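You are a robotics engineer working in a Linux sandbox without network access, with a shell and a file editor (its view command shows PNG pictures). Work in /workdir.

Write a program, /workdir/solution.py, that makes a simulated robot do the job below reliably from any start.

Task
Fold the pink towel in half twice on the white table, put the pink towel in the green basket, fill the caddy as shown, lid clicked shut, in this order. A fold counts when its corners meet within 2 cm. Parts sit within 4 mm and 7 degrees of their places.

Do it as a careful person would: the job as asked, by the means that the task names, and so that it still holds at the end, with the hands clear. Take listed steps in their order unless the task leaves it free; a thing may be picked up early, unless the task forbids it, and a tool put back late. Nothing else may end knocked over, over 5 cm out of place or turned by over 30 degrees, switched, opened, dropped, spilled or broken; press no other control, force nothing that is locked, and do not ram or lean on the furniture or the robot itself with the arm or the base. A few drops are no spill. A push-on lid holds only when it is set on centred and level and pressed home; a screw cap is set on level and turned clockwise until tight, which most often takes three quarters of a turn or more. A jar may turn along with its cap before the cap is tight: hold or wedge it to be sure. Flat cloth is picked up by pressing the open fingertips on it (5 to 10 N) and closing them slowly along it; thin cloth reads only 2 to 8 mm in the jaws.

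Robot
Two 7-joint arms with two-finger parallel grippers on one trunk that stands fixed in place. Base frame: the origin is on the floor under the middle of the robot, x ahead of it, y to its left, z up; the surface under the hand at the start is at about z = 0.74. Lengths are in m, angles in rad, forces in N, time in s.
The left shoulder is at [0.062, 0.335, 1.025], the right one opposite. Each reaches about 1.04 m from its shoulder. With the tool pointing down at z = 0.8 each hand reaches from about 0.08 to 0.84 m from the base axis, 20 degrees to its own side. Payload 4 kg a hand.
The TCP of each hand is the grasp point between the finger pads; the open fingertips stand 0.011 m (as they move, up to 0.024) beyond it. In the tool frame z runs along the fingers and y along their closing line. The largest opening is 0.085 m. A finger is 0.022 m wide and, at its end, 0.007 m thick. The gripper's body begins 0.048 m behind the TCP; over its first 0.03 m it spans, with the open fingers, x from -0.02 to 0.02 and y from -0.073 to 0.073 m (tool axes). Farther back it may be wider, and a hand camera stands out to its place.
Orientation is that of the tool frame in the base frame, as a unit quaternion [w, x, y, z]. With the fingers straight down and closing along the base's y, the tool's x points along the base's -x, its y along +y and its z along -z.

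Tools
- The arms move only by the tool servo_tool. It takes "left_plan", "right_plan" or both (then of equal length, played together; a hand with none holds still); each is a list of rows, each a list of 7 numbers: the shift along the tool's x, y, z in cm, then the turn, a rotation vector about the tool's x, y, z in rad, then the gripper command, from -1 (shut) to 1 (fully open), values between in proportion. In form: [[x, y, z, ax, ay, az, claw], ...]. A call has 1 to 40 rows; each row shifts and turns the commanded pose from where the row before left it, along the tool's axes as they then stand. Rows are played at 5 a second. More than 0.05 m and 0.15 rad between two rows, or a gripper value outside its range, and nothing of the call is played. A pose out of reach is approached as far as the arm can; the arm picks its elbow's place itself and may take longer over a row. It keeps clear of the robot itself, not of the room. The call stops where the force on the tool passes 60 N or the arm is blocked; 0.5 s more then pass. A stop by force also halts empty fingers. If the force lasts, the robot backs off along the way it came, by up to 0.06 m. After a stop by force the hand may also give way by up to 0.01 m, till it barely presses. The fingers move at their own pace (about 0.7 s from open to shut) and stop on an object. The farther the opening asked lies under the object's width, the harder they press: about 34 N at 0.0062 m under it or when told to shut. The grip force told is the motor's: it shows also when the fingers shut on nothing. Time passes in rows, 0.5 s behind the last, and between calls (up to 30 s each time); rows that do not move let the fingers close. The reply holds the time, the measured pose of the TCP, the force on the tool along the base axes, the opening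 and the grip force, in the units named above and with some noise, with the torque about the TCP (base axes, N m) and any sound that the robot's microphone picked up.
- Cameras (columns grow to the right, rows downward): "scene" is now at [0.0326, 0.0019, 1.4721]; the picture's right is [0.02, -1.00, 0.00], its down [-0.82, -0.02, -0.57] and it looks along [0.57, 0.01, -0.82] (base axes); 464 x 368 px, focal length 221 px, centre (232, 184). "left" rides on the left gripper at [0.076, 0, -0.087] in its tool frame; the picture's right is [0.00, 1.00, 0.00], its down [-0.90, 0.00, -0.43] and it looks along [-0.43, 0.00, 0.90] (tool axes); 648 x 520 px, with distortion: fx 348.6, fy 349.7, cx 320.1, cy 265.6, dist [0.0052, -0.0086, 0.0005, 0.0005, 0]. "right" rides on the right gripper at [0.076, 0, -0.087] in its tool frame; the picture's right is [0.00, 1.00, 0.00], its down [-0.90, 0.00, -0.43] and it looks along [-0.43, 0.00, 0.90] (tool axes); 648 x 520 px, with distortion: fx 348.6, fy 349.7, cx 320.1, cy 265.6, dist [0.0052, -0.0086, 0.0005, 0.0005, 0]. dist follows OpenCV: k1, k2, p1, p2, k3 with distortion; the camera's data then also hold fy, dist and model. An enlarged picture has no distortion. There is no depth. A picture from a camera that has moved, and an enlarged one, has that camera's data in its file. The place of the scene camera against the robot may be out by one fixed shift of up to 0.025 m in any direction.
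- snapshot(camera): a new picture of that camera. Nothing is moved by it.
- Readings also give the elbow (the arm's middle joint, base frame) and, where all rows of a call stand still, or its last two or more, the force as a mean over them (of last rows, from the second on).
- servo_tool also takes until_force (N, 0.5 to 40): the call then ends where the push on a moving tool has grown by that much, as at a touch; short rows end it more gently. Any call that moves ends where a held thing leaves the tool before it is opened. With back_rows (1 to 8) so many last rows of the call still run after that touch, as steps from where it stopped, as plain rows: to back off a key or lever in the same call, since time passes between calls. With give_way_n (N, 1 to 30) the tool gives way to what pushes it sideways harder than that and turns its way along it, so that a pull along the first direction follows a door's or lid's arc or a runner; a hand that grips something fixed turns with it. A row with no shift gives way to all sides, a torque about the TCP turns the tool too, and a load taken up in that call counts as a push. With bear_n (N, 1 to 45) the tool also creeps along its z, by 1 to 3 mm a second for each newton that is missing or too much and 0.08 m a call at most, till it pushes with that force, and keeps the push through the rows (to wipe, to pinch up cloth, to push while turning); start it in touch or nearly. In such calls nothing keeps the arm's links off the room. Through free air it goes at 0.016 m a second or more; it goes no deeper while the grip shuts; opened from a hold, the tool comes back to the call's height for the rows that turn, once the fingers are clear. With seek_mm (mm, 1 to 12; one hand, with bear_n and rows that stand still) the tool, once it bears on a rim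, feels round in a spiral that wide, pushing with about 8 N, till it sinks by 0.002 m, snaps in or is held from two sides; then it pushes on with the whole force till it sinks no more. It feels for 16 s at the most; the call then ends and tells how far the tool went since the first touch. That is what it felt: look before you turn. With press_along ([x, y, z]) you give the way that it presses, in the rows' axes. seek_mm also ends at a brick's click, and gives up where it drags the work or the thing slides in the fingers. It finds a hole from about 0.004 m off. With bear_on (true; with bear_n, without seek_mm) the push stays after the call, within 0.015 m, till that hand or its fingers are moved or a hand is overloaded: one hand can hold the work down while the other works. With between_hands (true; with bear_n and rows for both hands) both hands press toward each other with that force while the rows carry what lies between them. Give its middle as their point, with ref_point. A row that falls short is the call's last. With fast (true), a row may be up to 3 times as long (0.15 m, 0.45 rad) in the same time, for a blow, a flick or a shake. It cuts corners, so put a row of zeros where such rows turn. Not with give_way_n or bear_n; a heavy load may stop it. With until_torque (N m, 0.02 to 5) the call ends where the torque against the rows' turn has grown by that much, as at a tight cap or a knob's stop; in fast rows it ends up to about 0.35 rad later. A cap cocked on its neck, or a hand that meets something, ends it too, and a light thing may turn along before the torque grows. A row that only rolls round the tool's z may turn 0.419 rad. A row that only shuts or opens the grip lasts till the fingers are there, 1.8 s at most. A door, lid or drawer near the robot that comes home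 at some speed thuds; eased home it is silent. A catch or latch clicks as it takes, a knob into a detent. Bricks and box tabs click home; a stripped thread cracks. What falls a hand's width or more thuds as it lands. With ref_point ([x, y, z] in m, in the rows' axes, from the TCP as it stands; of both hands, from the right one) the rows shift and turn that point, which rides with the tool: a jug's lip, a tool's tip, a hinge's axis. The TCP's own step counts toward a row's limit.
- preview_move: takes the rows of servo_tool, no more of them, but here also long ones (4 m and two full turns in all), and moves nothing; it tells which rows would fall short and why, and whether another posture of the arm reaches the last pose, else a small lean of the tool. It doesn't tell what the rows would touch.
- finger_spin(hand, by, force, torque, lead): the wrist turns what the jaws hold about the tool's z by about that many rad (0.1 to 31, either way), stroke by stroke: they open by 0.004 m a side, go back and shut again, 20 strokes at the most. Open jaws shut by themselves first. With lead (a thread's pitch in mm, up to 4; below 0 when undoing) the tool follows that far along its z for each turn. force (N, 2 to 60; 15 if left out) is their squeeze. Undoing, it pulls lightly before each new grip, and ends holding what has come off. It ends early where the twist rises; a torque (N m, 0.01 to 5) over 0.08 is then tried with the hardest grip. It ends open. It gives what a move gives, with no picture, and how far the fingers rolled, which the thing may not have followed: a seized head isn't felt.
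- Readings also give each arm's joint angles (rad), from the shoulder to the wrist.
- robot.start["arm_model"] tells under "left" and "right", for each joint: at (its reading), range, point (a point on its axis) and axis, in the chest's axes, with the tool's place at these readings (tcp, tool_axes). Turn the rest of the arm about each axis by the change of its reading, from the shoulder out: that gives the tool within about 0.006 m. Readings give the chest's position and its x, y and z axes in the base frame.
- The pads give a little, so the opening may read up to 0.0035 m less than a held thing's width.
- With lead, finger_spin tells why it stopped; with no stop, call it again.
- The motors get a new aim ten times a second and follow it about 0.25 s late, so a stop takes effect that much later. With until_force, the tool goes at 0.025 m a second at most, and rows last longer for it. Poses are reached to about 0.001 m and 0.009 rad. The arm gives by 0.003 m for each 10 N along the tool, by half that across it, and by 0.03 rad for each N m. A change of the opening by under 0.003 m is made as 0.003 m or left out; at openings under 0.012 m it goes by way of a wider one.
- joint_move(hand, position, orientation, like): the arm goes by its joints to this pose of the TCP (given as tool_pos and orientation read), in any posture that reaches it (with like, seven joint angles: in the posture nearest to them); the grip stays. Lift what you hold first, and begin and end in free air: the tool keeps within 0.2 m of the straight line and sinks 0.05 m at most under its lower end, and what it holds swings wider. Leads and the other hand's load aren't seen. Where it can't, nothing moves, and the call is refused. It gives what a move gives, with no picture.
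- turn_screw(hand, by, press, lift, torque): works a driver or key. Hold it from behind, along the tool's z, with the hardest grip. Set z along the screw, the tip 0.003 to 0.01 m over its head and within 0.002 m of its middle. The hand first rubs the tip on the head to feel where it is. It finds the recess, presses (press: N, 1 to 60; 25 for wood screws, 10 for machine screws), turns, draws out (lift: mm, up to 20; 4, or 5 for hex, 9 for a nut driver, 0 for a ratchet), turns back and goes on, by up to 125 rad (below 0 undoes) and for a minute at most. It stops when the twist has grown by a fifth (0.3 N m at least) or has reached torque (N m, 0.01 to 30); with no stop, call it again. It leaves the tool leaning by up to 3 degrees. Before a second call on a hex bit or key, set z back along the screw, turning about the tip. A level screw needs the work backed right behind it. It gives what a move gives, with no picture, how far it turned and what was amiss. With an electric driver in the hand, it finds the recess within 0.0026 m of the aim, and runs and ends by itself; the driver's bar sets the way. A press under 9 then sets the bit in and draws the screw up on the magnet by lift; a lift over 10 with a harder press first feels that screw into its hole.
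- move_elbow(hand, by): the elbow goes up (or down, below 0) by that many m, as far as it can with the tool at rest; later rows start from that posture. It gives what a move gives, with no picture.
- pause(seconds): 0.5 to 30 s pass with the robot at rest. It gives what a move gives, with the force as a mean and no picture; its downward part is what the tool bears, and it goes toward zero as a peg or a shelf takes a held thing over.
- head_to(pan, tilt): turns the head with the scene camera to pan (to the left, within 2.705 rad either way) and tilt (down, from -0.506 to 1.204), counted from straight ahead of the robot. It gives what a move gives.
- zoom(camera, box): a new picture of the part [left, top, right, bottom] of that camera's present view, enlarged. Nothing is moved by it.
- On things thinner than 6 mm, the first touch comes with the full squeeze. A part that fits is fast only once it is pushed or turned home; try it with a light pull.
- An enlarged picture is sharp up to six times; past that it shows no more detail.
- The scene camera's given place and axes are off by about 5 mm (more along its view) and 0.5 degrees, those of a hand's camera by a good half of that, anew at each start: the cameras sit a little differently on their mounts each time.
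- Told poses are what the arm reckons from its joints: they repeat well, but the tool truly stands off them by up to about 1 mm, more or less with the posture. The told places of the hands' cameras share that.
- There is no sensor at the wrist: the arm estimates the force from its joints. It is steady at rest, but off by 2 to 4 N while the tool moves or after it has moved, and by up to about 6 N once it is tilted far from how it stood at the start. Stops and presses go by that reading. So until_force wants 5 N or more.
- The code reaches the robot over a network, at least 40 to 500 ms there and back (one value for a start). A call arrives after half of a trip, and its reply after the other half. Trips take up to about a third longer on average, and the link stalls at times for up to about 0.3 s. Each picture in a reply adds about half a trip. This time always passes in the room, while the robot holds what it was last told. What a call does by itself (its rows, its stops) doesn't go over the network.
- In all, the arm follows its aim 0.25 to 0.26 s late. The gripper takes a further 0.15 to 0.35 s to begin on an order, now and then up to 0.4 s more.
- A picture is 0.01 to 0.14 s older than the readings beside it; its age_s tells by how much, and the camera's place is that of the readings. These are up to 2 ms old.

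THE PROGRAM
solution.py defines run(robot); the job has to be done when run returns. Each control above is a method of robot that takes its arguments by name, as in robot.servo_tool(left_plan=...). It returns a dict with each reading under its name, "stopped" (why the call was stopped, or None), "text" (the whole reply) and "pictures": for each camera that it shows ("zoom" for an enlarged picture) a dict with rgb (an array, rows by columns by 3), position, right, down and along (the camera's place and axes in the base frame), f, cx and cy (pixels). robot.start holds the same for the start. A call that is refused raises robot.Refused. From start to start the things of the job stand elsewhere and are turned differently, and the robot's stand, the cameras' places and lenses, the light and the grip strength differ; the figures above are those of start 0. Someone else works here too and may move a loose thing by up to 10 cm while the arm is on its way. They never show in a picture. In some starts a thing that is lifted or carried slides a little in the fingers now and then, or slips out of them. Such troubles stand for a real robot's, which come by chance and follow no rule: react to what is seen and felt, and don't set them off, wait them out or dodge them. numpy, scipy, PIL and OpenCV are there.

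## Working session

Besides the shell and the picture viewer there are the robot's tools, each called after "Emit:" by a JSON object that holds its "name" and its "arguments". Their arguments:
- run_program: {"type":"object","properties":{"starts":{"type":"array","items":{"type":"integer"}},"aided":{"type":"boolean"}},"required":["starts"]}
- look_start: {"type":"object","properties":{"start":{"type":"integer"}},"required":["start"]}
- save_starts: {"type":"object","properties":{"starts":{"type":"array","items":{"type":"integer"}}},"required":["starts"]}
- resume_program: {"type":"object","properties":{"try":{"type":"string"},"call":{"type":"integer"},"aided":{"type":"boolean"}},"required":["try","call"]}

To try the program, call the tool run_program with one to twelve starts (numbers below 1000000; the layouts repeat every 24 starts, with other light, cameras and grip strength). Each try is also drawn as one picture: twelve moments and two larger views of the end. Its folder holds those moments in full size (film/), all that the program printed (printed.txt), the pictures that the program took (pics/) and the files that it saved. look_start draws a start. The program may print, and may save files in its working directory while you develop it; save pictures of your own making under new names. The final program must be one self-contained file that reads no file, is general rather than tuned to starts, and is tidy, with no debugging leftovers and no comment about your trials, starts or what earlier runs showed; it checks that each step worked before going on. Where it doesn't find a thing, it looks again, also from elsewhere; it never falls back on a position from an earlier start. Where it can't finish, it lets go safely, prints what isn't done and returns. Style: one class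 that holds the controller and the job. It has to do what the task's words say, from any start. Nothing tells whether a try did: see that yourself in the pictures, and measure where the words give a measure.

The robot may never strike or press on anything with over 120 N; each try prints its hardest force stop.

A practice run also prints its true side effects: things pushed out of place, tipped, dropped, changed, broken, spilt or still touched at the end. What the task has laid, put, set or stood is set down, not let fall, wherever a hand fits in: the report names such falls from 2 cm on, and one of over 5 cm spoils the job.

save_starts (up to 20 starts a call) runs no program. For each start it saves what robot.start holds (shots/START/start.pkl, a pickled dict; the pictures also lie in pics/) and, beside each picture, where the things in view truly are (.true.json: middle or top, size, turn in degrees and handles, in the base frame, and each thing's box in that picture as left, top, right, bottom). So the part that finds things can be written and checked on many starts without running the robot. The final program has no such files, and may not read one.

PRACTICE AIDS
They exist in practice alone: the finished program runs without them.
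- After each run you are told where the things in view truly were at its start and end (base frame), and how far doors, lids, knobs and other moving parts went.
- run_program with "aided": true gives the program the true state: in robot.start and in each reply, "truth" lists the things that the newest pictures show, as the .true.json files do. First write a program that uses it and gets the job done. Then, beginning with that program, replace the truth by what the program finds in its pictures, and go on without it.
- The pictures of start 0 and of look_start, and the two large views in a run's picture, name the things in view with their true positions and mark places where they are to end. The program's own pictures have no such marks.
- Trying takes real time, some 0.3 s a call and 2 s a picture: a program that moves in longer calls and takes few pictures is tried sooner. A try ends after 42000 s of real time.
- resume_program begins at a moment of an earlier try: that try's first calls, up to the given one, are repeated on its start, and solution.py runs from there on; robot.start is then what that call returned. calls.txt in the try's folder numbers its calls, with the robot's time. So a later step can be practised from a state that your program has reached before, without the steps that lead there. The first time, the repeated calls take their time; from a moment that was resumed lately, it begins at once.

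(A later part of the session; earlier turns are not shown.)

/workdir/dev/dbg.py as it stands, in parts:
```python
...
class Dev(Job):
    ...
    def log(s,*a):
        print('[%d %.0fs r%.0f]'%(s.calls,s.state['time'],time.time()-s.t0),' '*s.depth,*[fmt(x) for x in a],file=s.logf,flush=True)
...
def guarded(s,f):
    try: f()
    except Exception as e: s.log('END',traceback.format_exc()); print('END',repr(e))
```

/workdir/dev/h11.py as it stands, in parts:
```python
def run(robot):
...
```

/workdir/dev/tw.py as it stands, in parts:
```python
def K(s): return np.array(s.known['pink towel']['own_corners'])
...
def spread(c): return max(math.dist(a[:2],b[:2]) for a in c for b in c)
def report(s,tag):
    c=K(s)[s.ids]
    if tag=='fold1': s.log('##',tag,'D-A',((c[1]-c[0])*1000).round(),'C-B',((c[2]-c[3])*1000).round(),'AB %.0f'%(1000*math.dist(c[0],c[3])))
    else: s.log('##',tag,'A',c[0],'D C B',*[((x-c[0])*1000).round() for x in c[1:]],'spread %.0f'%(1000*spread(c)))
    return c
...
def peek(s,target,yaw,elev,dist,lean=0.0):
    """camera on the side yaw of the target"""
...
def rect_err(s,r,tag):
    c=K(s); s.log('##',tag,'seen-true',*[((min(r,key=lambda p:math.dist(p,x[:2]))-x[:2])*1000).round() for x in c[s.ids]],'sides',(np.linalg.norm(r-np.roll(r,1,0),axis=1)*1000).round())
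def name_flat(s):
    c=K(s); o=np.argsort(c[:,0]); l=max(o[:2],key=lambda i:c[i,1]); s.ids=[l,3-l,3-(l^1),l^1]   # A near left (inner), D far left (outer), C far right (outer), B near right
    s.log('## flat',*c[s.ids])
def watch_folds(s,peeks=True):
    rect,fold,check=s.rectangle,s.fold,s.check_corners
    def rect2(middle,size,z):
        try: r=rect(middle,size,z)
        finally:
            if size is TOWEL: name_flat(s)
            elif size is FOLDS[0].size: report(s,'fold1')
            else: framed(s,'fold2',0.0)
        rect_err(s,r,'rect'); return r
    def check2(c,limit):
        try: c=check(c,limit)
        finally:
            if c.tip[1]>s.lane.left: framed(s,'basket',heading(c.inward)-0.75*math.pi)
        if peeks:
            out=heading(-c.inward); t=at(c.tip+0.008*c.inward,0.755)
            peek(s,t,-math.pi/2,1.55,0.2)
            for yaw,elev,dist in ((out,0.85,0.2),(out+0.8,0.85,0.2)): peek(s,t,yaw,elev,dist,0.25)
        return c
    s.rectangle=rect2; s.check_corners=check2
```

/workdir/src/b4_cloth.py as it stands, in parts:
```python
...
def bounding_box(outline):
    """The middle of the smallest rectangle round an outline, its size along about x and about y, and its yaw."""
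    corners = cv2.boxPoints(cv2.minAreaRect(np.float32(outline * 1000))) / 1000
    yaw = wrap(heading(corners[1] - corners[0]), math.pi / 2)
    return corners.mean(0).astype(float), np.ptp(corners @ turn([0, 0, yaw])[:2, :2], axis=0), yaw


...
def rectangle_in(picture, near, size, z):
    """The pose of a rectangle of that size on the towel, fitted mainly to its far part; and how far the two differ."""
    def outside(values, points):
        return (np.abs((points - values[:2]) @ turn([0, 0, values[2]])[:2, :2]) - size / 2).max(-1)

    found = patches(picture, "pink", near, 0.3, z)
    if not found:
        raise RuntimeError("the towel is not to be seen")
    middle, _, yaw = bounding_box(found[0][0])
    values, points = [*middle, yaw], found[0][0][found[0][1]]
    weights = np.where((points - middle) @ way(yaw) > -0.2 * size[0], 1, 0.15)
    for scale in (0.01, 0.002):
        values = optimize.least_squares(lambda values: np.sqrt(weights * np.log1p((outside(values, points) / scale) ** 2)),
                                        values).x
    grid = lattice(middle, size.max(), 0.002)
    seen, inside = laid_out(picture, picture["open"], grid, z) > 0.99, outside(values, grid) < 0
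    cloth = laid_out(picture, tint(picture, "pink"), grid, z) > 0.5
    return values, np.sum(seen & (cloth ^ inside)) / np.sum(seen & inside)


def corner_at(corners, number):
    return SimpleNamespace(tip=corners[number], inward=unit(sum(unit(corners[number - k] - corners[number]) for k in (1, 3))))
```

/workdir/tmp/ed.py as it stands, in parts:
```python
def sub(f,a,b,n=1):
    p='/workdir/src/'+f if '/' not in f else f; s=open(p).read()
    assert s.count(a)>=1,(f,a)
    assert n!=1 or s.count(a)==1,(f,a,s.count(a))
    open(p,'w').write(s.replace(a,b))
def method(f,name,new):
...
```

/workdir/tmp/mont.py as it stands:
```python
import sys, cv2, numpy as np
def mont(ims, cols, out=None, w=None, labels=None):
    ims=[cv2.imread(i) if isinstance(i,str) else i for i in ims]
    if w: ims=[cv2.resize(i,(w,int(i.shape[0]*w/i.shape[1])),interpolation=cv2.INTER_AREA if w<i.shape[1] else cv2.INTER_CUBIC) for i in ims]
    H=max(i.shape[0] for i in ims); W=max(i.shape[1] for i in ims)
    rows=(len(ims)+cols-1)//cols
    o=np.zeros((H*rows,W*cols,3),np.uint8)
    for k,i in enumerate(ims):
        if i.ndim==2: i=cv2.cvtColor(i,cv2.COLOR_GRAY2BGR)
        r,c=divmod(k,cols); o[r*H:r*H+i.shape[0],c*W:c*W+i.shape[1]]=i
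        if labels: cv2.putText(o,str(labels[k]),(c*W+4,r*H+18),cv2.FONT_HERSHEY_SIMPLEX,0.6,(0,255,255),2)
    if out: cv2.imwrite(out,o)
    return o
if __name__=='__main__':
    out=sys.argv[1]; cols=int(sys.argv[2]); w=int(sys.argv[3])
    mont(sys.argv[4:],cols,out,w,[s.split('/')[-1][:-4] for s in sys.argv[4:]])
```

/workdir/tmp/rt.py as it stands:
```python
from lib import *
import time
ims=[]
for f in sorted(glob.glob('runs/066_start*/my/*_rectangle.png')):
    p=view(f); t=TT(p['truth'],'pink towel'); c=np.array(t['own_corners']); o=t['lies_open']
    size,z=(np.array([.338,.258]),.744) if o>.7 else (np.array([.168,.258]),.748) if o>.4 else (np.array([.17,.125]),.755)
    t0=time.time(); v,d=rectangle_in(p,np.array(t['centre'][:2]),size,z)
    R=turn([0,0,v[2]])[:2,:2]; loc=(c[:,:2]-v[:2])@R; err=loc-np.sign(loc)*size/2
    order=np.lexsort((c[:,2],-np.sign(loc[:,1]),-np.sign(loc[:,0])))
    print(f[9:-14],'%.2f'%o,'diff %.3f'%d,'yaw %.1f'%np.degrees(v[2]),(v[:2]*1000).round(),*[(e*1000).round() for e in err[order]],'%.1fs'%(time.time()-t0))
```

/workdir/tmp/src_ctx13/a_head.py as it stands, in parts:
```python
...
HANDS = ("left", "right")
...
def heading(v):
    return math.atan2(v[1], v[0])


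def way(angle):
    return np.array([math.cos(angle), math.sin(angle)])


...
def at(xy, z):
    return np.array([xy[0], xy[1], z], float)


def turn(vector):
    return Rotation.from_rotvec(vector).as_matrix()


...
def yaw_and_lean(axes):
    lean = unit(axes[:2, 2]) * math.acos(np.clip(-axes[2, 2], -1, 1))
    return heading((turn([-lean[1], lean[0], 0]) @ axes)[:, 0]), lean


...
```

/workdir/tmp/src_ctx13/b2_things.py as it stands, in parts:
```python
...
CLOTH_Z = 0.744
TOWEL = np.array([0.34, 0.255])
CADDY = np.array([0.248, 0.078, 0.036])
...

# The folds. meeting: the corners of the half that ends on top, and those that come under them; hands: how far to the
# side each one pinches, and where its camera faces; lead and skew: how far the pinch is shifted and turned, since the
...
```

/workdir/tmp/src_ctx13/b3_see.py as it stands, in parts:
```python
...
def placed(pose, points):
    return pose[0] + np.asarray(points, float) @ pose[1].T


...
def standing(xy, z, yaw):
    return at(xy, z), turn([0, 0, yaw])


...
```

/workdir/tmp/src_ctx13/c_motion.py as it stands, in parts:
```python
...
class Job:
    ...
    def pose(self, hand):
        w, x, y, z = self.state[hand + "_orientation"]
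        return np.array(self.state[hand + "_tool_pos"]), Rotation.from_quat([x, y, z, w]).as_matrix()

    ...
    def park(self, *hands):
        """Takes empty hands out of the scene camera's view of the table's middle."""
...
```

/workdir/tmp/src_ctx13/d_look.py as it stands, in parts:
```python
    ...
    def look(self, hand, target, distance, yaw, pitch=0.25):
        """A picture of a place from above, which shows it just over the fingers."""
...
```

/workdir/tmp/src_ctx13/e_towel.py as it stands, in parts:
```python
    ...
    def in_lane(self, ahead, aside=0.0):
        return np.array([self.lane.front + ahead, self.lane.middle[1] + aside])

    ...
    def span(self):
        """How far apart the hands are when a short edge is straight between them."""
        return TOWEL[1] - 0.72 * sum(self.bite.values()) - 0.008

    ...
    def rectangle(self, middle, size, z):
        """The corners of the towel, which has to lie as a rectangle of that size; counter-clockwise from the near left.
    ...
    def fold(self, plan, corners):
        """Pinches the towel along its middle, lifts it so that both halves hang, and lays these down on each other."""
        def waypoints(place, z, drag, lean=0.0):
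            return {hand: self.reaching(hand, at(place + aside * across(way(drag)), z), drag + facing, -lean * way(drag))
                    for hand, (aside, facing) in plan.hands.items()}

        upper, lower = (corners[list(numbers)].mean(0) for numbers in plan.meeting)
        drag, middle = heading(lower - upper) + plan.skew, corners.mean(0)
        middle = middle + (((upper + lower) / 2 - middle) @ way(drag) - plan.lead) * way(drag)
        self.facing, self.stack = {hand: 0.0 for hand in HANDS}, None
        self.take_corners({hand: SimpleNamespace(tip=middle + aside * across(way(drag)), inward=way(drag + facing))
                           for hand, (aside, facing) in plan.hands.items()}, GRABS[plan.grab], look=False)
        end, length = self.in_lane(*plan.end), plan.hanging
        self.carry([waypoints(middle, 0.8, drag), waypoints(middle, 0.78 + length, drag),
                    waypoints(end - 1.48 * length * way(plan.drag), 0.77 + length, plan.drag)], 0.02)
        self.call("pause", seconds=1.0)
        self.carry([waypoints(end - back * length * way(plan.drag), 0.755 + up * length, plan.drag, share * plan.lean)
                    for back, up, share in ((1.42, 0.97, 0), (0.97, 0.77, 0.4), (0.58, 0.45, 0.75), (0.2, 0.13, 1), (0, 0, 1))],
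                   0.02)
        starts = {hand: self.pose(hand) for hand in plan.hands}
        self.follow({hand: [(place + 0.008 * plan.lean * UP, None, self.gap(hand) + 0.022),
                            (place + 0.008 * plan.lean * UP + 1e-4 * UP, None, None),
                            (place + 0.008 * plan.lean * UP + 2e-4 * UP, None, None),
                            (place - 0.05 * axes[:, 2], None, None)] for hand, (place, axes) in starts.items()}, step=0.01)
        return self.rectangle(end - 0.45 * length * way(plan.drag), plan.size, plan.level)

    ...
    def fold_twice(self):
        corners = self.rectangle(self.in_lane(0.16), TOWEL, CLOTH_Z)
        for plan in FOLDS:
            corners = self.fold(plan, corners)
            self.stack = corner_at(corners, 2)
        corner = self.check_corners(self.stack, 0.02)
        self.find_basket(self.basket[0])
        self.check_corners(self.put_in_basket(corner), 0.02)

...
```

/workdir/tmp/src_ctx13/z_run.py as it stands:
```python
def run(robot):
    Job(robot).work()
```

```bash
cd /workdir && sed -n 94,108p runs/066_start21/calls.txt; cat > tmp/e.py <<'E'
exec(open('tmp/ed.py').read())
sub('src/b4_cloth.py','> -0.2 * size[0], 1, 0.15)','> 0.1 * size[0], 1, 0.05)')
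sub('src/b4_cloth.py','''    """The pose of a rectangle of that size on the towel, fitted mainly to its far part; and how far the two differ."""''','''    """The middle and yaw of a rectangle of that size, fitted mainly to the towel's far part; and how far the two differ."""''')
method('src/e_towel.py','rectangle','''    def rectangle(self, middle, shape):
        """The corners of the towel, which has to lie as a rectangle of that shape; counter-clockwise from the near left.

        It takes two pictures with the hand turned differently, so that the way its camera sits cancels out.
        """
        self.park("right")
        found, turns = [], []
        for yaw in (0.4, -math.pi / 2):
            picture = self.look("left", at(middle, shape.level), 0.16 + 0.75 * max(shape.size), yaw)
            fit, difference = rectangle_in(picture, middle, shape.size, shape.level)
            if difference > shape.slack:
                raise RuntimeError("the towel does not lie as an even rectangle")
            middle = fit[:2]
            found.append(fit)
            turns.append(np.exp(1j * yaw_and_lean(self.pose("left")[1])[0]))
        places = np.array(found)[:, :2] @ [1, 1j]
        middle = (places[0] * turns[1] - places[1] * turns[0]) / (turns[1] - turns[0])
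        return placed(standing([middle.real, middle.imag], 0, np.mean(found, 0)[2]),
                      np.array([[-1, 1, 0], [-1, -1, 0], [1, -1, 0], [1, 1, 0]]) * at(shape.size / 2, 0))[:, :2]
''')
sub('src/e_towel.py','way(plan.drag), plan.size, plan.level)','way(plan.drag), plan.shape)')
sub('src/e_towel.py','self.rectangle(self.in_lane(0.16), TOWEL, CLOTH_Z)','self.rectangle(self.in_lane(0.16), OPEN)')
s=open('src/b2_things.py').read()
i=s.index('# The folds. meeting')
s=s[:i]+'''# The towel's shapes: the size along x and y, the height of the outline, and by what share it may miss a rectangle.
OPEN = SimpleNamespace(size=TOWEL, level=CLOTH_Z, slack=0.11)
HALVED = SimpleNamespace(size=np.array([0.175, 0.26]), level=0.747, slack=0.1)
QUARTERED = SimpleNamespace(size=np.array([0.17, 0.125]), level=0.754, slack=0.25)

# The folds. meeting: the corners of the half that ends on top, and those that come under them; hands: how far to the
# side each one pinches, and where its camera faces; lead and skew: how far the pinch is shifted and turned, since the
# lower layers fall behind round the bend in which they are laid down; hanging: how far the halves hang down; drag,
# lean and end: the heading in which they are laid, how the hands lean and where they stop; shape: the result.
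FOLDS = (
    SimpleNamespace(meeting=((2, 3), (0, 1)), hands={"left": (-0.085, -math.pi / 2), "right": (0.085, math.pi / 2)},
                    grab="one layer", lead=0.0125, skew=0.0, hanging=0.155, drag=math.pi, lean=0.4, end=(0.07, 0.0),
                    shape=HALVED),
    SimpleNamespace(meeting=((2,), (3,)), hands={"left": (-0.064, -math.pi / 2)},
                    grab="two layers", lead=0.004, skew=0.0, hanging=0.105, drag=math.pi / 2, lean=0.5, end=(0.125, 0.05),
                    shape=QUARTERED))
'''
open('src/b2_things.py','w').write(s)
sub('src/b2_things.py','TOWEL = np.array([0.34, 0.255])','TOWEL = np.array([0.338, 0.258])')
sub('src/e_towel.py','- 0.72 * sum(self.bite.values()) - 0.008','- 0.72 * sum(self.bite.values()) - 0.011')
sub('src/e_towel.py','        self.stack = corner_at(corners, 2)','        self.stack = corner_at(corners, 2)')
s=open('dev/tw.py').read()
i=s.index('def watch_folds')
s=s[:i]+'''def state21(s):
    s.lane=SimpleNamespace(left=.1797,right=-.23,front=.4163,middle=np.array([.5663,-.0203])); s.basket=(np.array([.525,.3171]),np.array([.2175,.2466]),.1419); s.scene_shift=np.array([-0.0141,0.0079])
    s.bite={h:0.016 for h in HANDS}
def stacked(s,tag,yaw):
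    """offsets in the stack's frame (x toward the open edge, y toward the second crease)"""
    c=K(s)[s.ids]; R=turn([0,0,-yaw])[:2,:2]; v=[np.append(R@(x-c[0])[:2],x[2]-c[0][2])*1000 for x in c]
    s.log('##',tag,'yaw %.0f'%math.degrees(yaw),'A',c[0],'D C B',*[x.round() for x in v[1:]],'C-B',(v[2]-v[3])[:2].round(),'spread %.0f'%(1000*spread(c)))
def watch_folds(s,peeks=True):
    rect,fold,check=s.rectangle,s.fold,s.check_corners
    def rect2(middle,shape):
        r=None
        try: r=rect(middle,shape)
        finally:
            if shape is OPEN: name_flat(s)
            elif shape is HALVED: report(s,'fold1')
            else: stacked(s,'fold2',0.33 if r is None else heading(r[2]-r[1]))
        rect_err(s,r,'rect'); return r
    def check2(c,limit):
        try: c=check(c,limit)
        finally:
            if c.tip[1]>s.lane.left: stacked(s,'basket',heading(c.inward)-0.75*math.pi)
        if peeks:
            out=heading(-c.inward); t=at(c.tip+0.008*c.inward,0.755)
            peek(s,t,-math.pi/2,1.55,0.2)
            for yaw,elev,dist in ((out,0.85,0.2),): peek(s,t,yaw,elev,dist,0.25)
        return c
    s.rectangle=rect2; s.check_corners=check2
'''
open('dev/tw.py','w').write(s)
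open('dev/t3.py','w').write('''def run(robot):
    s=Dev(robot); state21(s); watch_folds(s)
    guarded(s,s.fold_twice)
''')
E
python3 tmp/e.py; grep -n "def standing" -A4 src/a_head.py; grep -n "def placed" -A3 src/a_head.py; grep -n "def at" -A3 src/a_head.py; dev/build.sh dev/tw.py dev/t3.py; python3 tmp/names.py; python3 tmp/rt.py | grep -E ' (0\.9.|1\.00) diff'
```

```text
94 228.6 s servo_tool
95 230.4 s pause
96 234.6 s servo_tool
97 238.7 s servo_tool
98 241.9 s servo_tool
99 244.1 s servo_tool
100 245.7 s servo_tool
101 247.8 s joint_move
102 249.4 s servo_tool
103 254.4 s joint_move
104 256.0 s servo_tool
105 256.3 s snapshot
106 264.1 s joint_move
107 264.4 s snapshot
108 274.3 s joint_move
50:def at(xy, z):
51-    return np.array([xy[0], xy[1], z], float)
52-
53-
undefined set()
unknown attrs set()
unused {'state0', 'on_plane', 'framed', 'TAG', 'name_corners', 'state9', 'RUN'} {'snap', 'work'}
start0/my/115 0.94 diff 0.083 yaw 3.5 [501.  11.] [-49. -20.] [ 1. -3.] [19.  8.] [ 3. 24.] 0.1s
start0/my/263 1.00 diff 0.048 yaw -0.3 [510.  -2.] [-1. -2.] [ 2. -2.] [14. -6.] [2. 8.] 0.1s
start12/my/105 0.99 diff 0.032 yaw -4.4 [451.  -5.] [-7. -2.] [-5. -2.] [-1.  1.] [-4. 16.] 0.1s
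start12/my/107 0.99 diff 0.032 yaw -4.4 [448.  -9.] [-5.  2.] [-3.  3.] [1. 6.] [-2. 21.] 0.1s
start12/my/244 0.96 diff 0.045 yaw 1.8 [435.  -6.] [-7. -1.] [-6. -1.] [37. 15.] [-3. 23.] 0.1s
start12/my/291 0.96 diff 0.052 yaw 1.3 [445.  -1.] [-6.  0.] [-8. -1.] [14.  2.] [-4. 26.] 0.1s
start21/my/105 0.99 diff 0.056 yaw -0.7 [557. -18.] [ 1. -1.] [ 2. -2.] [13.  6.] [ 5. 20.] 0.1s
start21/my/107 0.99 diff 0.055 yaw -0.7 [560. -16.] [-3. -3.] [-1. -4.] [9. 3.] [ 1. 18.] 0.1s
start21/my/211 0.99 diff 0.035 yaw 0.6 [553.  -8.] [ 2. -2.] [ 1. -1.] [11.  3.] [ 4. 10.] 0.1s
start21/my/213 0.99 diff 0.031 yaw 0.4 [555.  -6.] [-2. -4.] [-1. -3.] [7. 0.] [2. 7.] 0.1s
start23/my/103 1.00 diff 0.026 yaw -1.2 [432. 159.] [-5. -3.] [-5. -2.] [ 3. -2.] [-2. 12.] 0.1s
start23/my/105 1.00 diff 0.024 yaw -1.2 [437. 156.] [-10.   0.] [-9.  1.] [-2.  1.] [-7. 15.] 0.1s
start3/my/144 0.92 diff 0.122 yaw 0.2 [545. 174.] [-6.  1.] [-8.  3.] [16.  1.] [-1. 53.] 0.1s
start3/my/192 0.98 diff 0.056 yaw 0.1 [545. 180.] [-4.  2.] [-5.  4.] [10.  9.] [-1. 23.] 0.1s
start3/my/194 0.98 diff 0.065 yaw 0.3 [538. 181.] [4. 1.] [2. 3.] [18.  9.] [ 6. 23.] 0.1s
start3/my/312 0.98 diff 0.049 yaw -0.9 [551. 179.] [-6. -2.] [-3.  0.] [7. 6.] [-3. 19.] 0.1s
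start3/my/314 0.98 diff 0.056 yaw -0.8 [544. 179.] [ 2. -2.] [4. 0.] [15.  7.] [ 5. 20.] 0.1s
start5/my/084 0.90 diff 0.146 yaw 1.1 [425.  64.] [ 1. -1.] [-1.  2.] [24. 18.] [ 9. 61.] 0.1s
start5/my/129 0.98 diff 0.058 yaw 2.9 [417.  74.] [ 2. -0.] [ 2. -2.] [17.  7.] [ 3. 20.] 0.1s
start5/my/131 0.98 diff 0.067 yaw 2.8 [421.  75.] [-2. -1.] [-2. -2.] [13.  6.] [-1. 18.] 0.1s
start8/my/263 0.97 diff 0.053 yaw 2.5 [558. -52.] [-5. -5.] [-5. -6.] [8. 8.] [-1. 18.] 0.1s
start8/my/265 0.97 diff 0.056 yaw 2.5 [560. -58.] [-6.  1.] [-6.  1.] [ 8. 14.] [-2. 24.] 0.1s
```

```bash
cd /workdir && grep -n -A3 -E "def (standing|placed)" src/*.py | head -12; cat > tmp/e.py <<'E'
exec(open('tmp/ed.py').read())
sub('src/e_towel.py','self.look("left", at(middle, shape.level), 0.16 + 0.75 * max(shape.size), yaw)','self.look("left", at(middle + [0.2 * shape.size[0], 0], shape.level), 0.16 + 0.7 * max(shape.size), yaw)')
E
python3 tmp/e.py; dev/build.sh dev/tw.py dev/t3.py; python3 tmp/names.py | head -2
```

```text
src/b3_see.py:33:def placed(pose, points):
src/b3_see.py-34-    return pose[0] + np.asarray(points, float) @ pose[1].T
src/b3_see.py-35-
src/b3_see.py-36-
--
src/b3_see.py:45:def standing(xy, z, yaw):
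src/b3_see.py-46-    return at(xy, z), turn([0, 0, yaw])
src/b3_see.py-47-
src/b3_see.py-48-
undefined set()
unknown attrs set()
```

Emit:
{"name": "resume_program", "arguments": {"try": "066_start21", "call": 100, "aided": true}}

```text
start 21: the program ran to its end; ended at 370 s after 44 calls; force stops 0; side effects: none; picture: runs/067_start21/film.png
truly, at the start (base frame, m): pink towel middle [0.563, -0.029, 0.757], its own corners [[0.592, -0.018, 0.743], [0.5, 0.065, 0.744], [0.497, -0.156, 0.743], [0.674, -0.138, 0.745]], 43% lying open; white table top [0.78, -0.31, 0.74], turned -90.0 degrees; green basket top [0.527, 0.315, 0.744], turned -82.0 degrees; wash caddy middle [0.687, 0.014, 0.758], turned 101.0 degrees; blue soap dish middle [0.465, -0.299, 0.754], turned -89.0 degrees; yellow soap middle [0.466, -0.412, 0.757], turned -89.0 degrees; red tooth mug middle [0.679, -0.319, 0.788], turned 158.0 degrees; toothpaste tube middle [0.52, -0.183, 0.802], turned 123.0 degrees; wooden comb middle [0.614, -0.412, 0.819], turned -89.0 degrees; orange toothbrush middle [0.668, -0.427, 0.833], turned -89.0 degrees; soap dish lid middle [0.578, -0.326, 0.755], turned 76.0 degrees; green basket middle [0.527, 0.315, 0.76], turned -82.0 degrees; grey toiletries tray middle [0.56, -0.353, 0.762], turned -89.0 degrees
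truly, at the end (base frame, m): pink towel middle [0.569, -0.024, 0.764], its own corners [[0.637, -0.067, 0.755], [0.62, -0.045, 0.743], [0.647, -0.072, 0.743], [0.65, -0.064, 0.748]], 20% lying open; white table top [0.78, -0.31, 0.74], turned -90.0 degrees; green basket top [0.527, 0.315, 0.744], turned -82.0 degrees; wash caddy middle [0.487, -0.687, 0.758], turned -90.0 degrees; blue soap dish middle [0.465, -0.299, 0.754], turned -89.0 degrees; yellow soap middle [0.466, -0.412, 0.757], turned -89.0 degrees; red tooth mug middle [0.679, -0.319, 0.788], turned 158.0 degrees; toothpaste tube middle [0.633, -0.613, 0.802], turned 90.0 degrees; wooden comb middle [0.614, -0.412, 0.819], turned -89.0 degrees; orange toothbrush middle [0.668, -0.427, 0.833], turned -89.0 degrees; soap dish lid middle [0.578, -0.326, 0.755], turned 76.0 degrees; grey toiletries tray middle [0.56, -0.353, 0.762], turned -89.0 degrees; green basket middle [0.527, 0.315, 0.76], turned -82.0 degrees; wash caddy leaflet middle [0.937, -0.035, 0.873], turned -105.0 degrees
END RuntimeError('the towel does not lie as an even rectangle')
```

```bash
cd /workdir; grep -E '##|!!|gather|carry|>' runs/067_start21/log.txt | cut -c1-200; ls runs/067_start21/my/*.png runs/067_start21/film; python3 tmp/mont.py tmp/a.png 3 520 $(ls runs/067_start21/my/*.png | tail -3) $(ls runs/067_start21/film/*.png | sed -n 8,13p)
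```

```text
[8 264s r57]  ## flat [0.402 0.118 0.749] [0.728 0.108 0.743] [0.726 -0.151 0.749] [0.391 -0.125 0.747]
[8 264s r57]  ## rect seen-true [-10 -6] [2 1] [1 2] [-2 -21] sides [338 258 338 258]
[15 291s r175]   gather (0.0063 0.0044) ([0.5751 0.0659 0.7434] [0.5727 -0.1022 0.7437])
[16 296s r226]  carry (0.0057 0.0044) ([0.7141 0.0644 0.9185] [0.7144 -0.1061 0.9164])
[18 302s r326]  carry (0.0057 0.0044) ([0.4858 0.0656 0.7552] [0.486 -0.1061 0.7555])
[29 332s r436]  ## fold1 D-A [-27 -9 7] C-B [-30 -9 9] AB 256
[29 332s r436]  ## rect seen-true [0 -4] [27 5] [28 1] [-2 -8] sides [175 260 175 260]
[35 350s r595]   gather (0.0097) ([0.6262 -0.0244 0.7457])
[36 354s r666]  carry (0.0084) ([0.6023 -0.1245 0.8645])
[38 359s r759]  carry (0.008) ([0.6045 0.0287 0.7553])
[44 370s r815]  !! rectangle RuntimeError('the towel does not lie as an even rectangle')
[44 370s r815]  ## fold2 yaw 19 A [0.647 -0.072 0.743] D C B [-17 34 0] [-8 8 12] [5 7 5] C-B [-13 1] spread 38
runs/067_start21/my/006_rectangle.png
runs/067_start21/my/008_rectangle.png
runs/067_start21/my/026_rectangle.png
runs/067_start21/my/029_rectangle.png
runs/067_start21/my/044_rectangle.png

runs/067_start21/film:
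00_0s.png
01_22s.png
02_52s.png
03_71s.png
04_90s.png
05_118s.png
06_143s.png
07_188s.png
08_229s.png
09_264s.png
10_331s.png
11_370s.png
```

View /workdir/tmp/a.png

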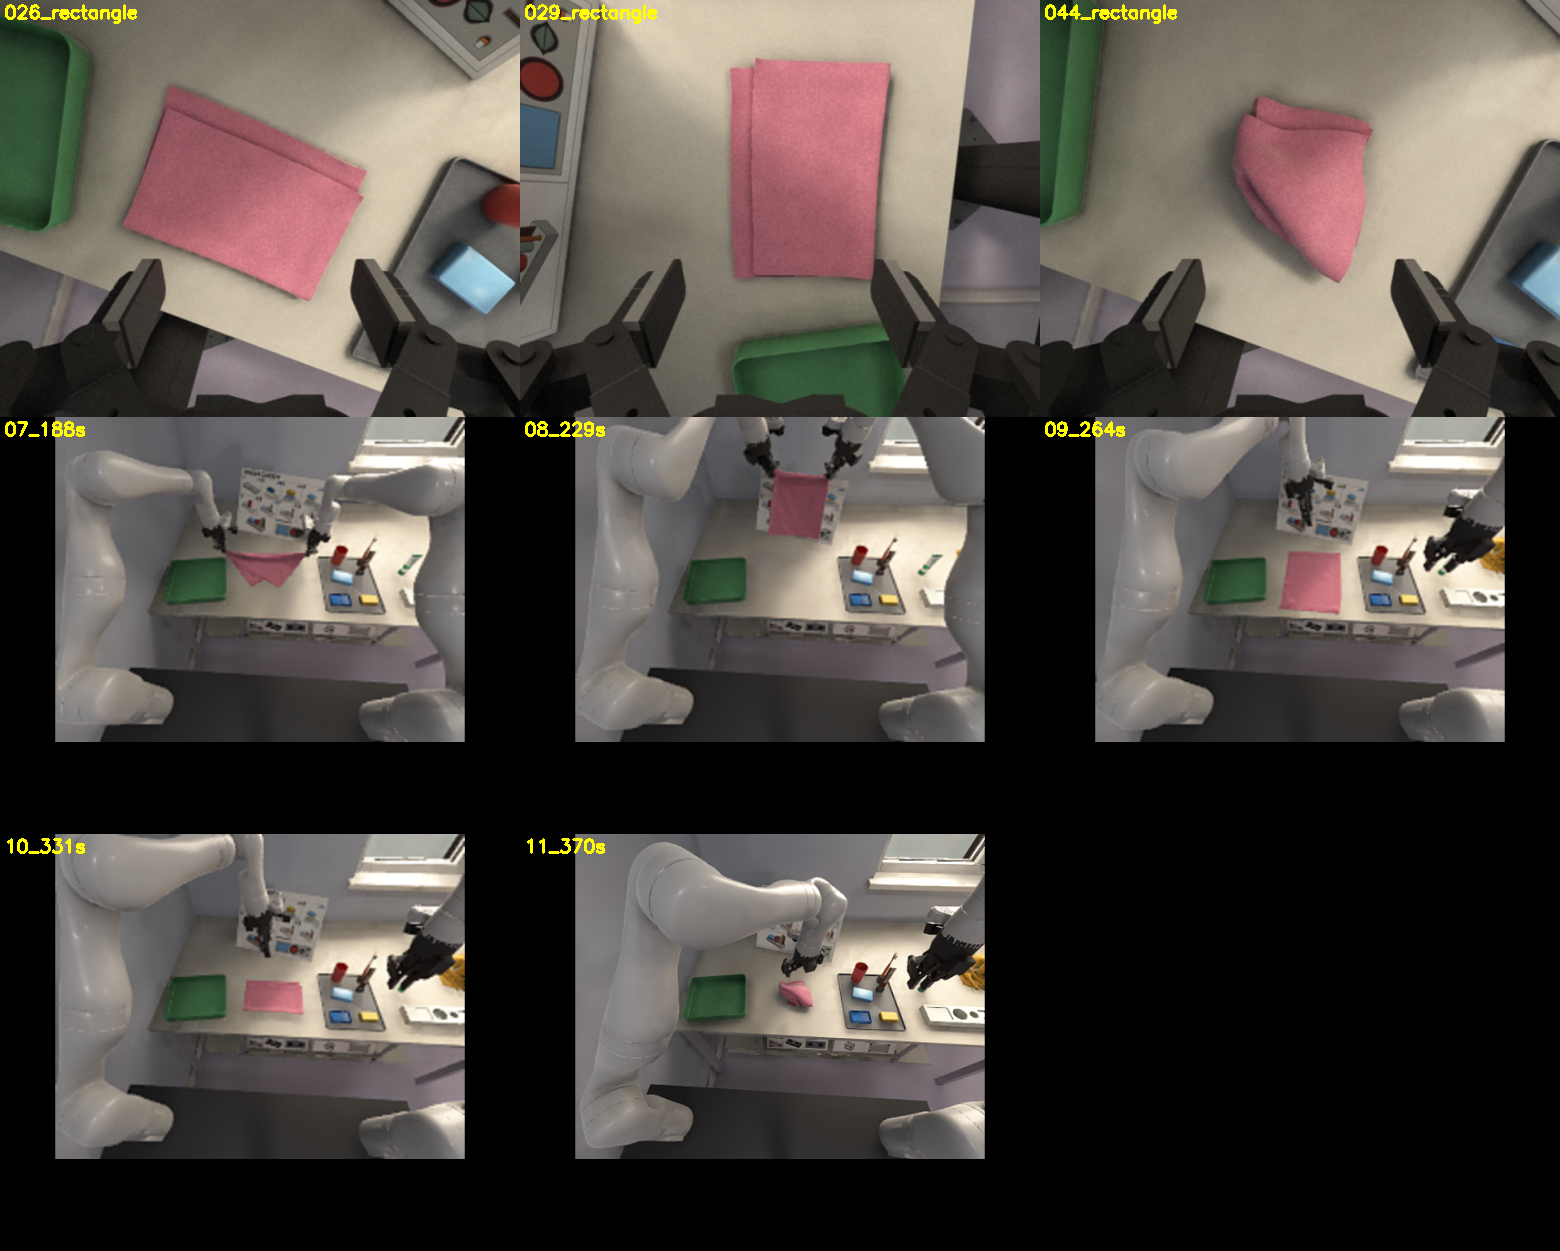

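```bash
cd /workdir && cat runs/059_start0/log.txt | grep -E '##' | cut -c1-200; awk '/^def run\(robot\)/{p++} p>=2' runs/059_start0/solution.py; grep -E '##' runs/057_start0/log.txt | cut -c1-200; grep -E 'gather' runs/057_start0/log.txt runs/060_start0/log.txt
```

```text
[4 340s r64]  ## shallow hang near [-3 127 -154 10 -123 -149] far-near [14 4 0 7 3 0]
[6 345s r130]  ## shallow near [-152 129 -8 -149 -129 -11] far-near [10 3 -3 12 8 0]
[10 352s r237]  ## steep hang near [-8 127 -152 2 -126 -150] far-near [9 4 -1 5 5 -2]
[12 356s r302]  ## steep near [-152 128 -8 -149 -130 -12] far-near [9 4 -4 16 5 1]
[16 362s r420]  ## back hang near [-7 126 -153 -2 -128 -149] far-near [9 5 -1 5 6 -1]
[18 367s r504]  ## back near [147 124 -13 130 -134 -13] far-near [8 6 6 20 10 7]
[22 375s r638]  ## shallow+lean hang near [-1 127 -154 1 -128 -149] far-near [8 2 -2 6 3 -1]
[24 378s r702]  ## shallow+lean near [-154 128 -7 -149 -130 -9] far-near [3 1 -5 7 3 -3]
def run(robot):
    s=Dev(robot); state0(s); s.ids=[2,1,0,3]
    def go():
        def P(x,z,ln=0.0): return {h:s.reaching(h,at([x,-0.005+SIDE[h]*0.0845],z),SIDE[h]*math.pi/2,(-ln,0.0)) for h in HANDS}
        def rec(tag):
            s.overview(np.array([0.5,0]),0.22); c=K(s)[s.ids]; t=(s.tips('left')+s.tips('right'))/2
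            s.log('##',tag,'near',((c[[0,3]]-t)*1000).round().ravel(),'far-near',((c[[1,2]]-c[[0,3]])*1000).round().ravel())
        def lay(tag,path,step=0.02):
            s.carry([P(path[0][0],0.925)],0.03); s.call('pause',seconds=1.0); rec(tag+' hang')
            s.carry([P(*p) for p in path[1:]],step); rec(tag)
            k=np.sign(path[-1][0]-path[0][0]); s.carry([P(path[-1][0]-0.01*k,0.80),P(path[-1][0]-0.09*k,0.925)],0.03)
        lay('shallow',[(0.36,0.925),(0.37,0.905),(0.44,0.875),(0.50,0.825),(0.56,0.775),(0.59,0.755)])
        lay('steep',[(0.38,0.925),(0.388,0.903),(0.468,0.844),(0.556,0.777),(0.586,0.755)])
        lay('back',[(0.64,0.925),(0.63,0.905),(0.56,0.875),(0.50,0.825),(0.44,0.775),(0.41,0.755)][:6])
        lay('shallow+lean',[(0.35,0.925),(0.36,0.905),(0.45,0.88,0.2),(0.51,0.825,0.3),(0.56,0.775,0.4),(0.59,0.755,0.4)],0.035)
    guarded(s,go)
[7 305s r48]  ## flat [0.651 -0.081 0.749] [0.683 0.169 0.756] [0.421 0.125 0.743] [0.448 -0.132 0.743]
[15 332s r130]  ## pinched [-151 29 -0] [84 66 13] [43 -179 6] [-121 -228 -0]
[17 336s r166]  ## hang [-7 41 -154] [5 46 -154] [38 -202 -147] [31 -205 -148]
[19 341s r223]  ## half [-82 42 -100] [-42 47 -100] [-41 -206 -100] [-83 -215 -100]
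[21 344s r273]  ## down [-149 42 -12] [-111 47 -12] [-103 -207 -12] [-145 -217 -12]
[28 368s r371]  ## fold1 D-A [-38 -5 0] C-B [-41 -10 0] AB 254
[42 400s r621]  ## fold2 A [0.47 -0.074 0.743] D C B [-36 26 0] [-39 -8 21] [-23 -11 20] spread 44
[50 418s r810]  ## pinched [-61 -65 -12] [-76 -62 -6] [-83 -63 19] [-68 -61 20]
[52 421s r866]  ## hang [-69 -47 -71] [-75 -36 -66] [-78 -59 -22] [-63 -56 -27]
[55 427s r996]  ## down [-70 -44 -17] [-89 -32 -16] [-86 -60 13] [-70 -60 7]
[61 441s r1098]  ## basket A [0.399 0.259 0.746] (in,left) D C B [-17 15 1] [-20 -9 31] [-5 -11 27] spread 29
runs/057_start0/log.txt:[14 332s r127]   gather (0.006 0.0041) ([0.589 0.0966 0.7435] [0.6072 -0.0709 0.7426])
runs/057_start0/log.txt:[34 383s r482]   gather (0.012) ([0.5424 -0.0107 0.746])
runs/057_start0/log.txt:[49 418s r804]   gather (0.0187) ([0.5309 -0.0117 0.7551])
runs/060_start0/log.txt:[22 366s r536]   gather (0.0041 0.0055) ([0.5087 0.0787 0.7432] [0.5075 -0.0895 0.743])
runs/060_start0/log.txt:[41 421s r874]   gather (0.0091) ([0.56 -0.0105 0.7456])
runs/060_start0/log.txt:[75 499s r1321]    gather (0.0139) ([0.5035 -0.0473 0.7494])
runs/060_start0/log.txt:[83 522s r1623]    gather (0.0168) ([0.5048 -0.0431 0.7466])
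```

```bash
cd /workdir && grep -hE '## fold1' runs/054_start*/log.txt runs/046_start*/log.txt | cut -c1-120; sed -n '/def hang_and_lay/,/def near_corners/p' tmp/src_ctx12/e_towel.py; sed -n '/def first_fold/,/^    def /p' tmp/src_ctx12/e_towel.py; grep -n "    def " tmp/src_ctx12/e_towel.py
```

```text
[131 338s r2582]  ## fold1 D-A [4 9 6] C-B [-8 25 7] AB 258
[138 309s r2371]  ## fold1 D-A [13 13 6] C-B [9 27 11] AB 259
[219 527s r4123]  ## fold1 D-A [-8 -8 34] C-B [-9 29 2] AB 258
[117 282s r2224]  ## fold1 D-A [5 2 7] C-B [3 17 10] AB 258
[279 696s r5321]  ## fold1 D-A [2 -4 36] C-B [-2 24 11] AB 258
[217 551s r4702]  ## fold1 D-A [3 1 6] C-B [-5 19 19] AB 259
[117 290s r2190]  ## fold1 D-A [-2 -25 4] C-B [0 20 28] AB 259
[238 633s r4865]  ## fold1 D-A [-8 -6 1] C-B [-4 14 13] AB 257
[174 466s r3898]  ## fold1 D-A [3 11 39] C-B [-9 35 -1] AB 259
[249 670s r5495]  ## fold1 D-A [3 7 8] C-B [-8 20 13] AB 259
[98 223s r1995]  ## fold1 D-A [5 10 5] C-B [0 22 10] AB 258
[200 487s r4033]  ## fold1 D-A [-2 -2 28] C-B [-2 29 13] AB 260
[128 304s r1635]  ## fold1 D-A [6 18 2] C-B [-17 33 8] AB 259
[226 556s r3315]  ## fold1 D-A [-5 -17 8] C-B [4 5 20] AB 258
[135 298s r1606]  ## fold1 D-A [-24 -9 16] C-B [-7 4 24] AB 257
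[308 717s r4390]  ## fold1 D-A [-2 -3 28] C-B [-7 16 11] AB 259
[114 277s r1439]  ## fold1 D-A [-1 1 8] C-B [6 11 15] AB 258
[226 498s r2937]  ## fold1 D-A [-1 -3 6] C-B [-8 14 10] AB 259
[251 672s r4163]  ## fold1 D-A [2 9 35] C-B [-12 31 -1] AB 256
[171 390s r2031]  ## fold1 D-A [2 3 15] C-B [-1 17 9] AB 258
[295 669s r3618]  ## fold1 D-A [1 4 7] C-B [-1 18 10] AB 258
[156 344s r1804]  ## fold1 D-A [3 9 5] C-B [-7 20 5] AB 260
[306 687s r3937]  ## fold1 D-A [18 5 34] C-B [-5 27 5] AB 258
    def hang_and_lay(self):
        """Lifts the towel by the short edge between the hands and lays it down till it lies flat and free."""
        aside = 0.0
        for _ in range(3):
            left, right = (self.tips(hand)[:2] for hand in HANDS)
            middle, inward = (left + right) / 2, heading(left - right) - math.pi / 2
            start = min(np.linalg.norm(left - right), self.span())
            self.carry([self.edge_poses(middle + 0.02 * way(inward), 0.83, start, inward),
                        self.edge_poses((middle + self.in_lane(0.15)) / 2, 0.96, start, inward / 2)]
                       + [self.edge_poses(self.in_lane(ahead, aside), z, self.span())
                          for ahead, z in ((0.12, 1.11), (-0.03, 1.11), (-0.02, 1.07), (0.285, 0.835))])
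            left, right = self.near_corners()
            if left is not None and (left.tip[0] + right.tip[0]) / 2 < self.in_lane(0.085)[0]:
                spare = self.lane.left - LANE_MARGINS[0] - left.tip[1], right.tip[1] - self.lane.right - LANE_MARGINS[1]
                if min(spare) > 0:
                    return
                aside += np.clip((spare[0] - spare[1]) / 2, min(spare) - 0.015, 0.015 - min(spare))
        raise RuntimeError("the towel does not come to lie flat and free")

    def near_corners(self, inward=0.0, length=TOWEL[1], z=CLOTH_Z):
    def first_fold(self):
        """Lifts the open towel by its near corners, lays it down again and folds these onto the other two.

        The upper layer goes a little to the left, since it will be the inner one of the second fold and stick out.
        """
        def near_edge():
            corners = self.near_corners()
            if corners[0] is None:
                raise RuntimeError("the towel's near edge does not lie flat")
            return dict(zip(HANDS, corners))

        self.rise(*HANDS)
        corners = near_edge()
        self.facing = {hand: 0.0 for hand in HANDS}
        self.take_corners(corners, GRABS["single"])
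        self.hang_and_lay()
        for path in (((0.16, 0.85, 0.3), (0.08, 0.816, 0.6)), ((FOLD_INSET + 0.02, 0.785, 0.9), (FOLD_INSET, 0.768, 1))):
            left, right = (corner.tip for corner in near_edge().values())
            inward, middle = heading(left - right) - math.pi / 2, (left + right) / 2 + FOLD_SKEW * unit(left - right)
            self.carry([self.edge_poses(middle + ahead * way(inward), z, self.span() - slack * FOLD_SLACK, inward)
                        for ahead, z, slack in path], 0.025)
        self.let_go("right", "left")

    def folded_shape(self, size, z):
3:    def in_lane(self, ahead, aside=0.0):
6:    def see_towel(self, z=CLOTH_Z):
15:    def cloth_pose(self, hand, tips, inward, lean=0.15):
19:    def edge_poses(self, middle, z, span, inward=0.0, splay=math.pi / 4):
24:    def holds(self, hand):
27:    def carry(self, waypoints, step=0.035):
35:    def let_go(self, *hands, width=0.05):
43:    def astride(self, hand, corner, grab, height):
55:    def seen_anew(self, hand, corner, z):
57:        def unlike(other):
65:    def gather(self, hands, grab):
78:    def come_over(self, corners, grab):
89:    def take_corners(self, corners, grab, look=True):
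122:    def lift_towel(self, hint=None):
124:        def doubt(corner):
145:    def lift_by(self, corner, grab, middle, look=True):
153:    def hang_aside(self, middle):
161:    def trail(self, length):
169:    def opposite_corner(self, other_end):
189:    def hang_anew(self):
203:    def spread_out(self, opposite):
219:    def upper_corner(self):
231:    def span(self):
235:    def hang_and_lay(self):
254:    def near_corners(self, inward=0.0, length=TOWEL[1], z=CLOTH_Z):
264:    def first_fold(self):
269:        def near_edge():
287:    def folded_shape(self, size, z):
302:    def throw_over(self):
307:        def waypoints(round_, along, z, share=1.0, opening=0.0, apart=0.0):
331:    def thrown_corners(self):
344:    def second_fold(self):
349:        def waypoints(places, z, opening=0.0):
354:        def over_corner(back):
382:    def corner_view(self, corner):
389:    def check_corners(self, corner, limit):
407:    def fold_and_stow(self):
429:    def put_in_basket(self, corner):
```

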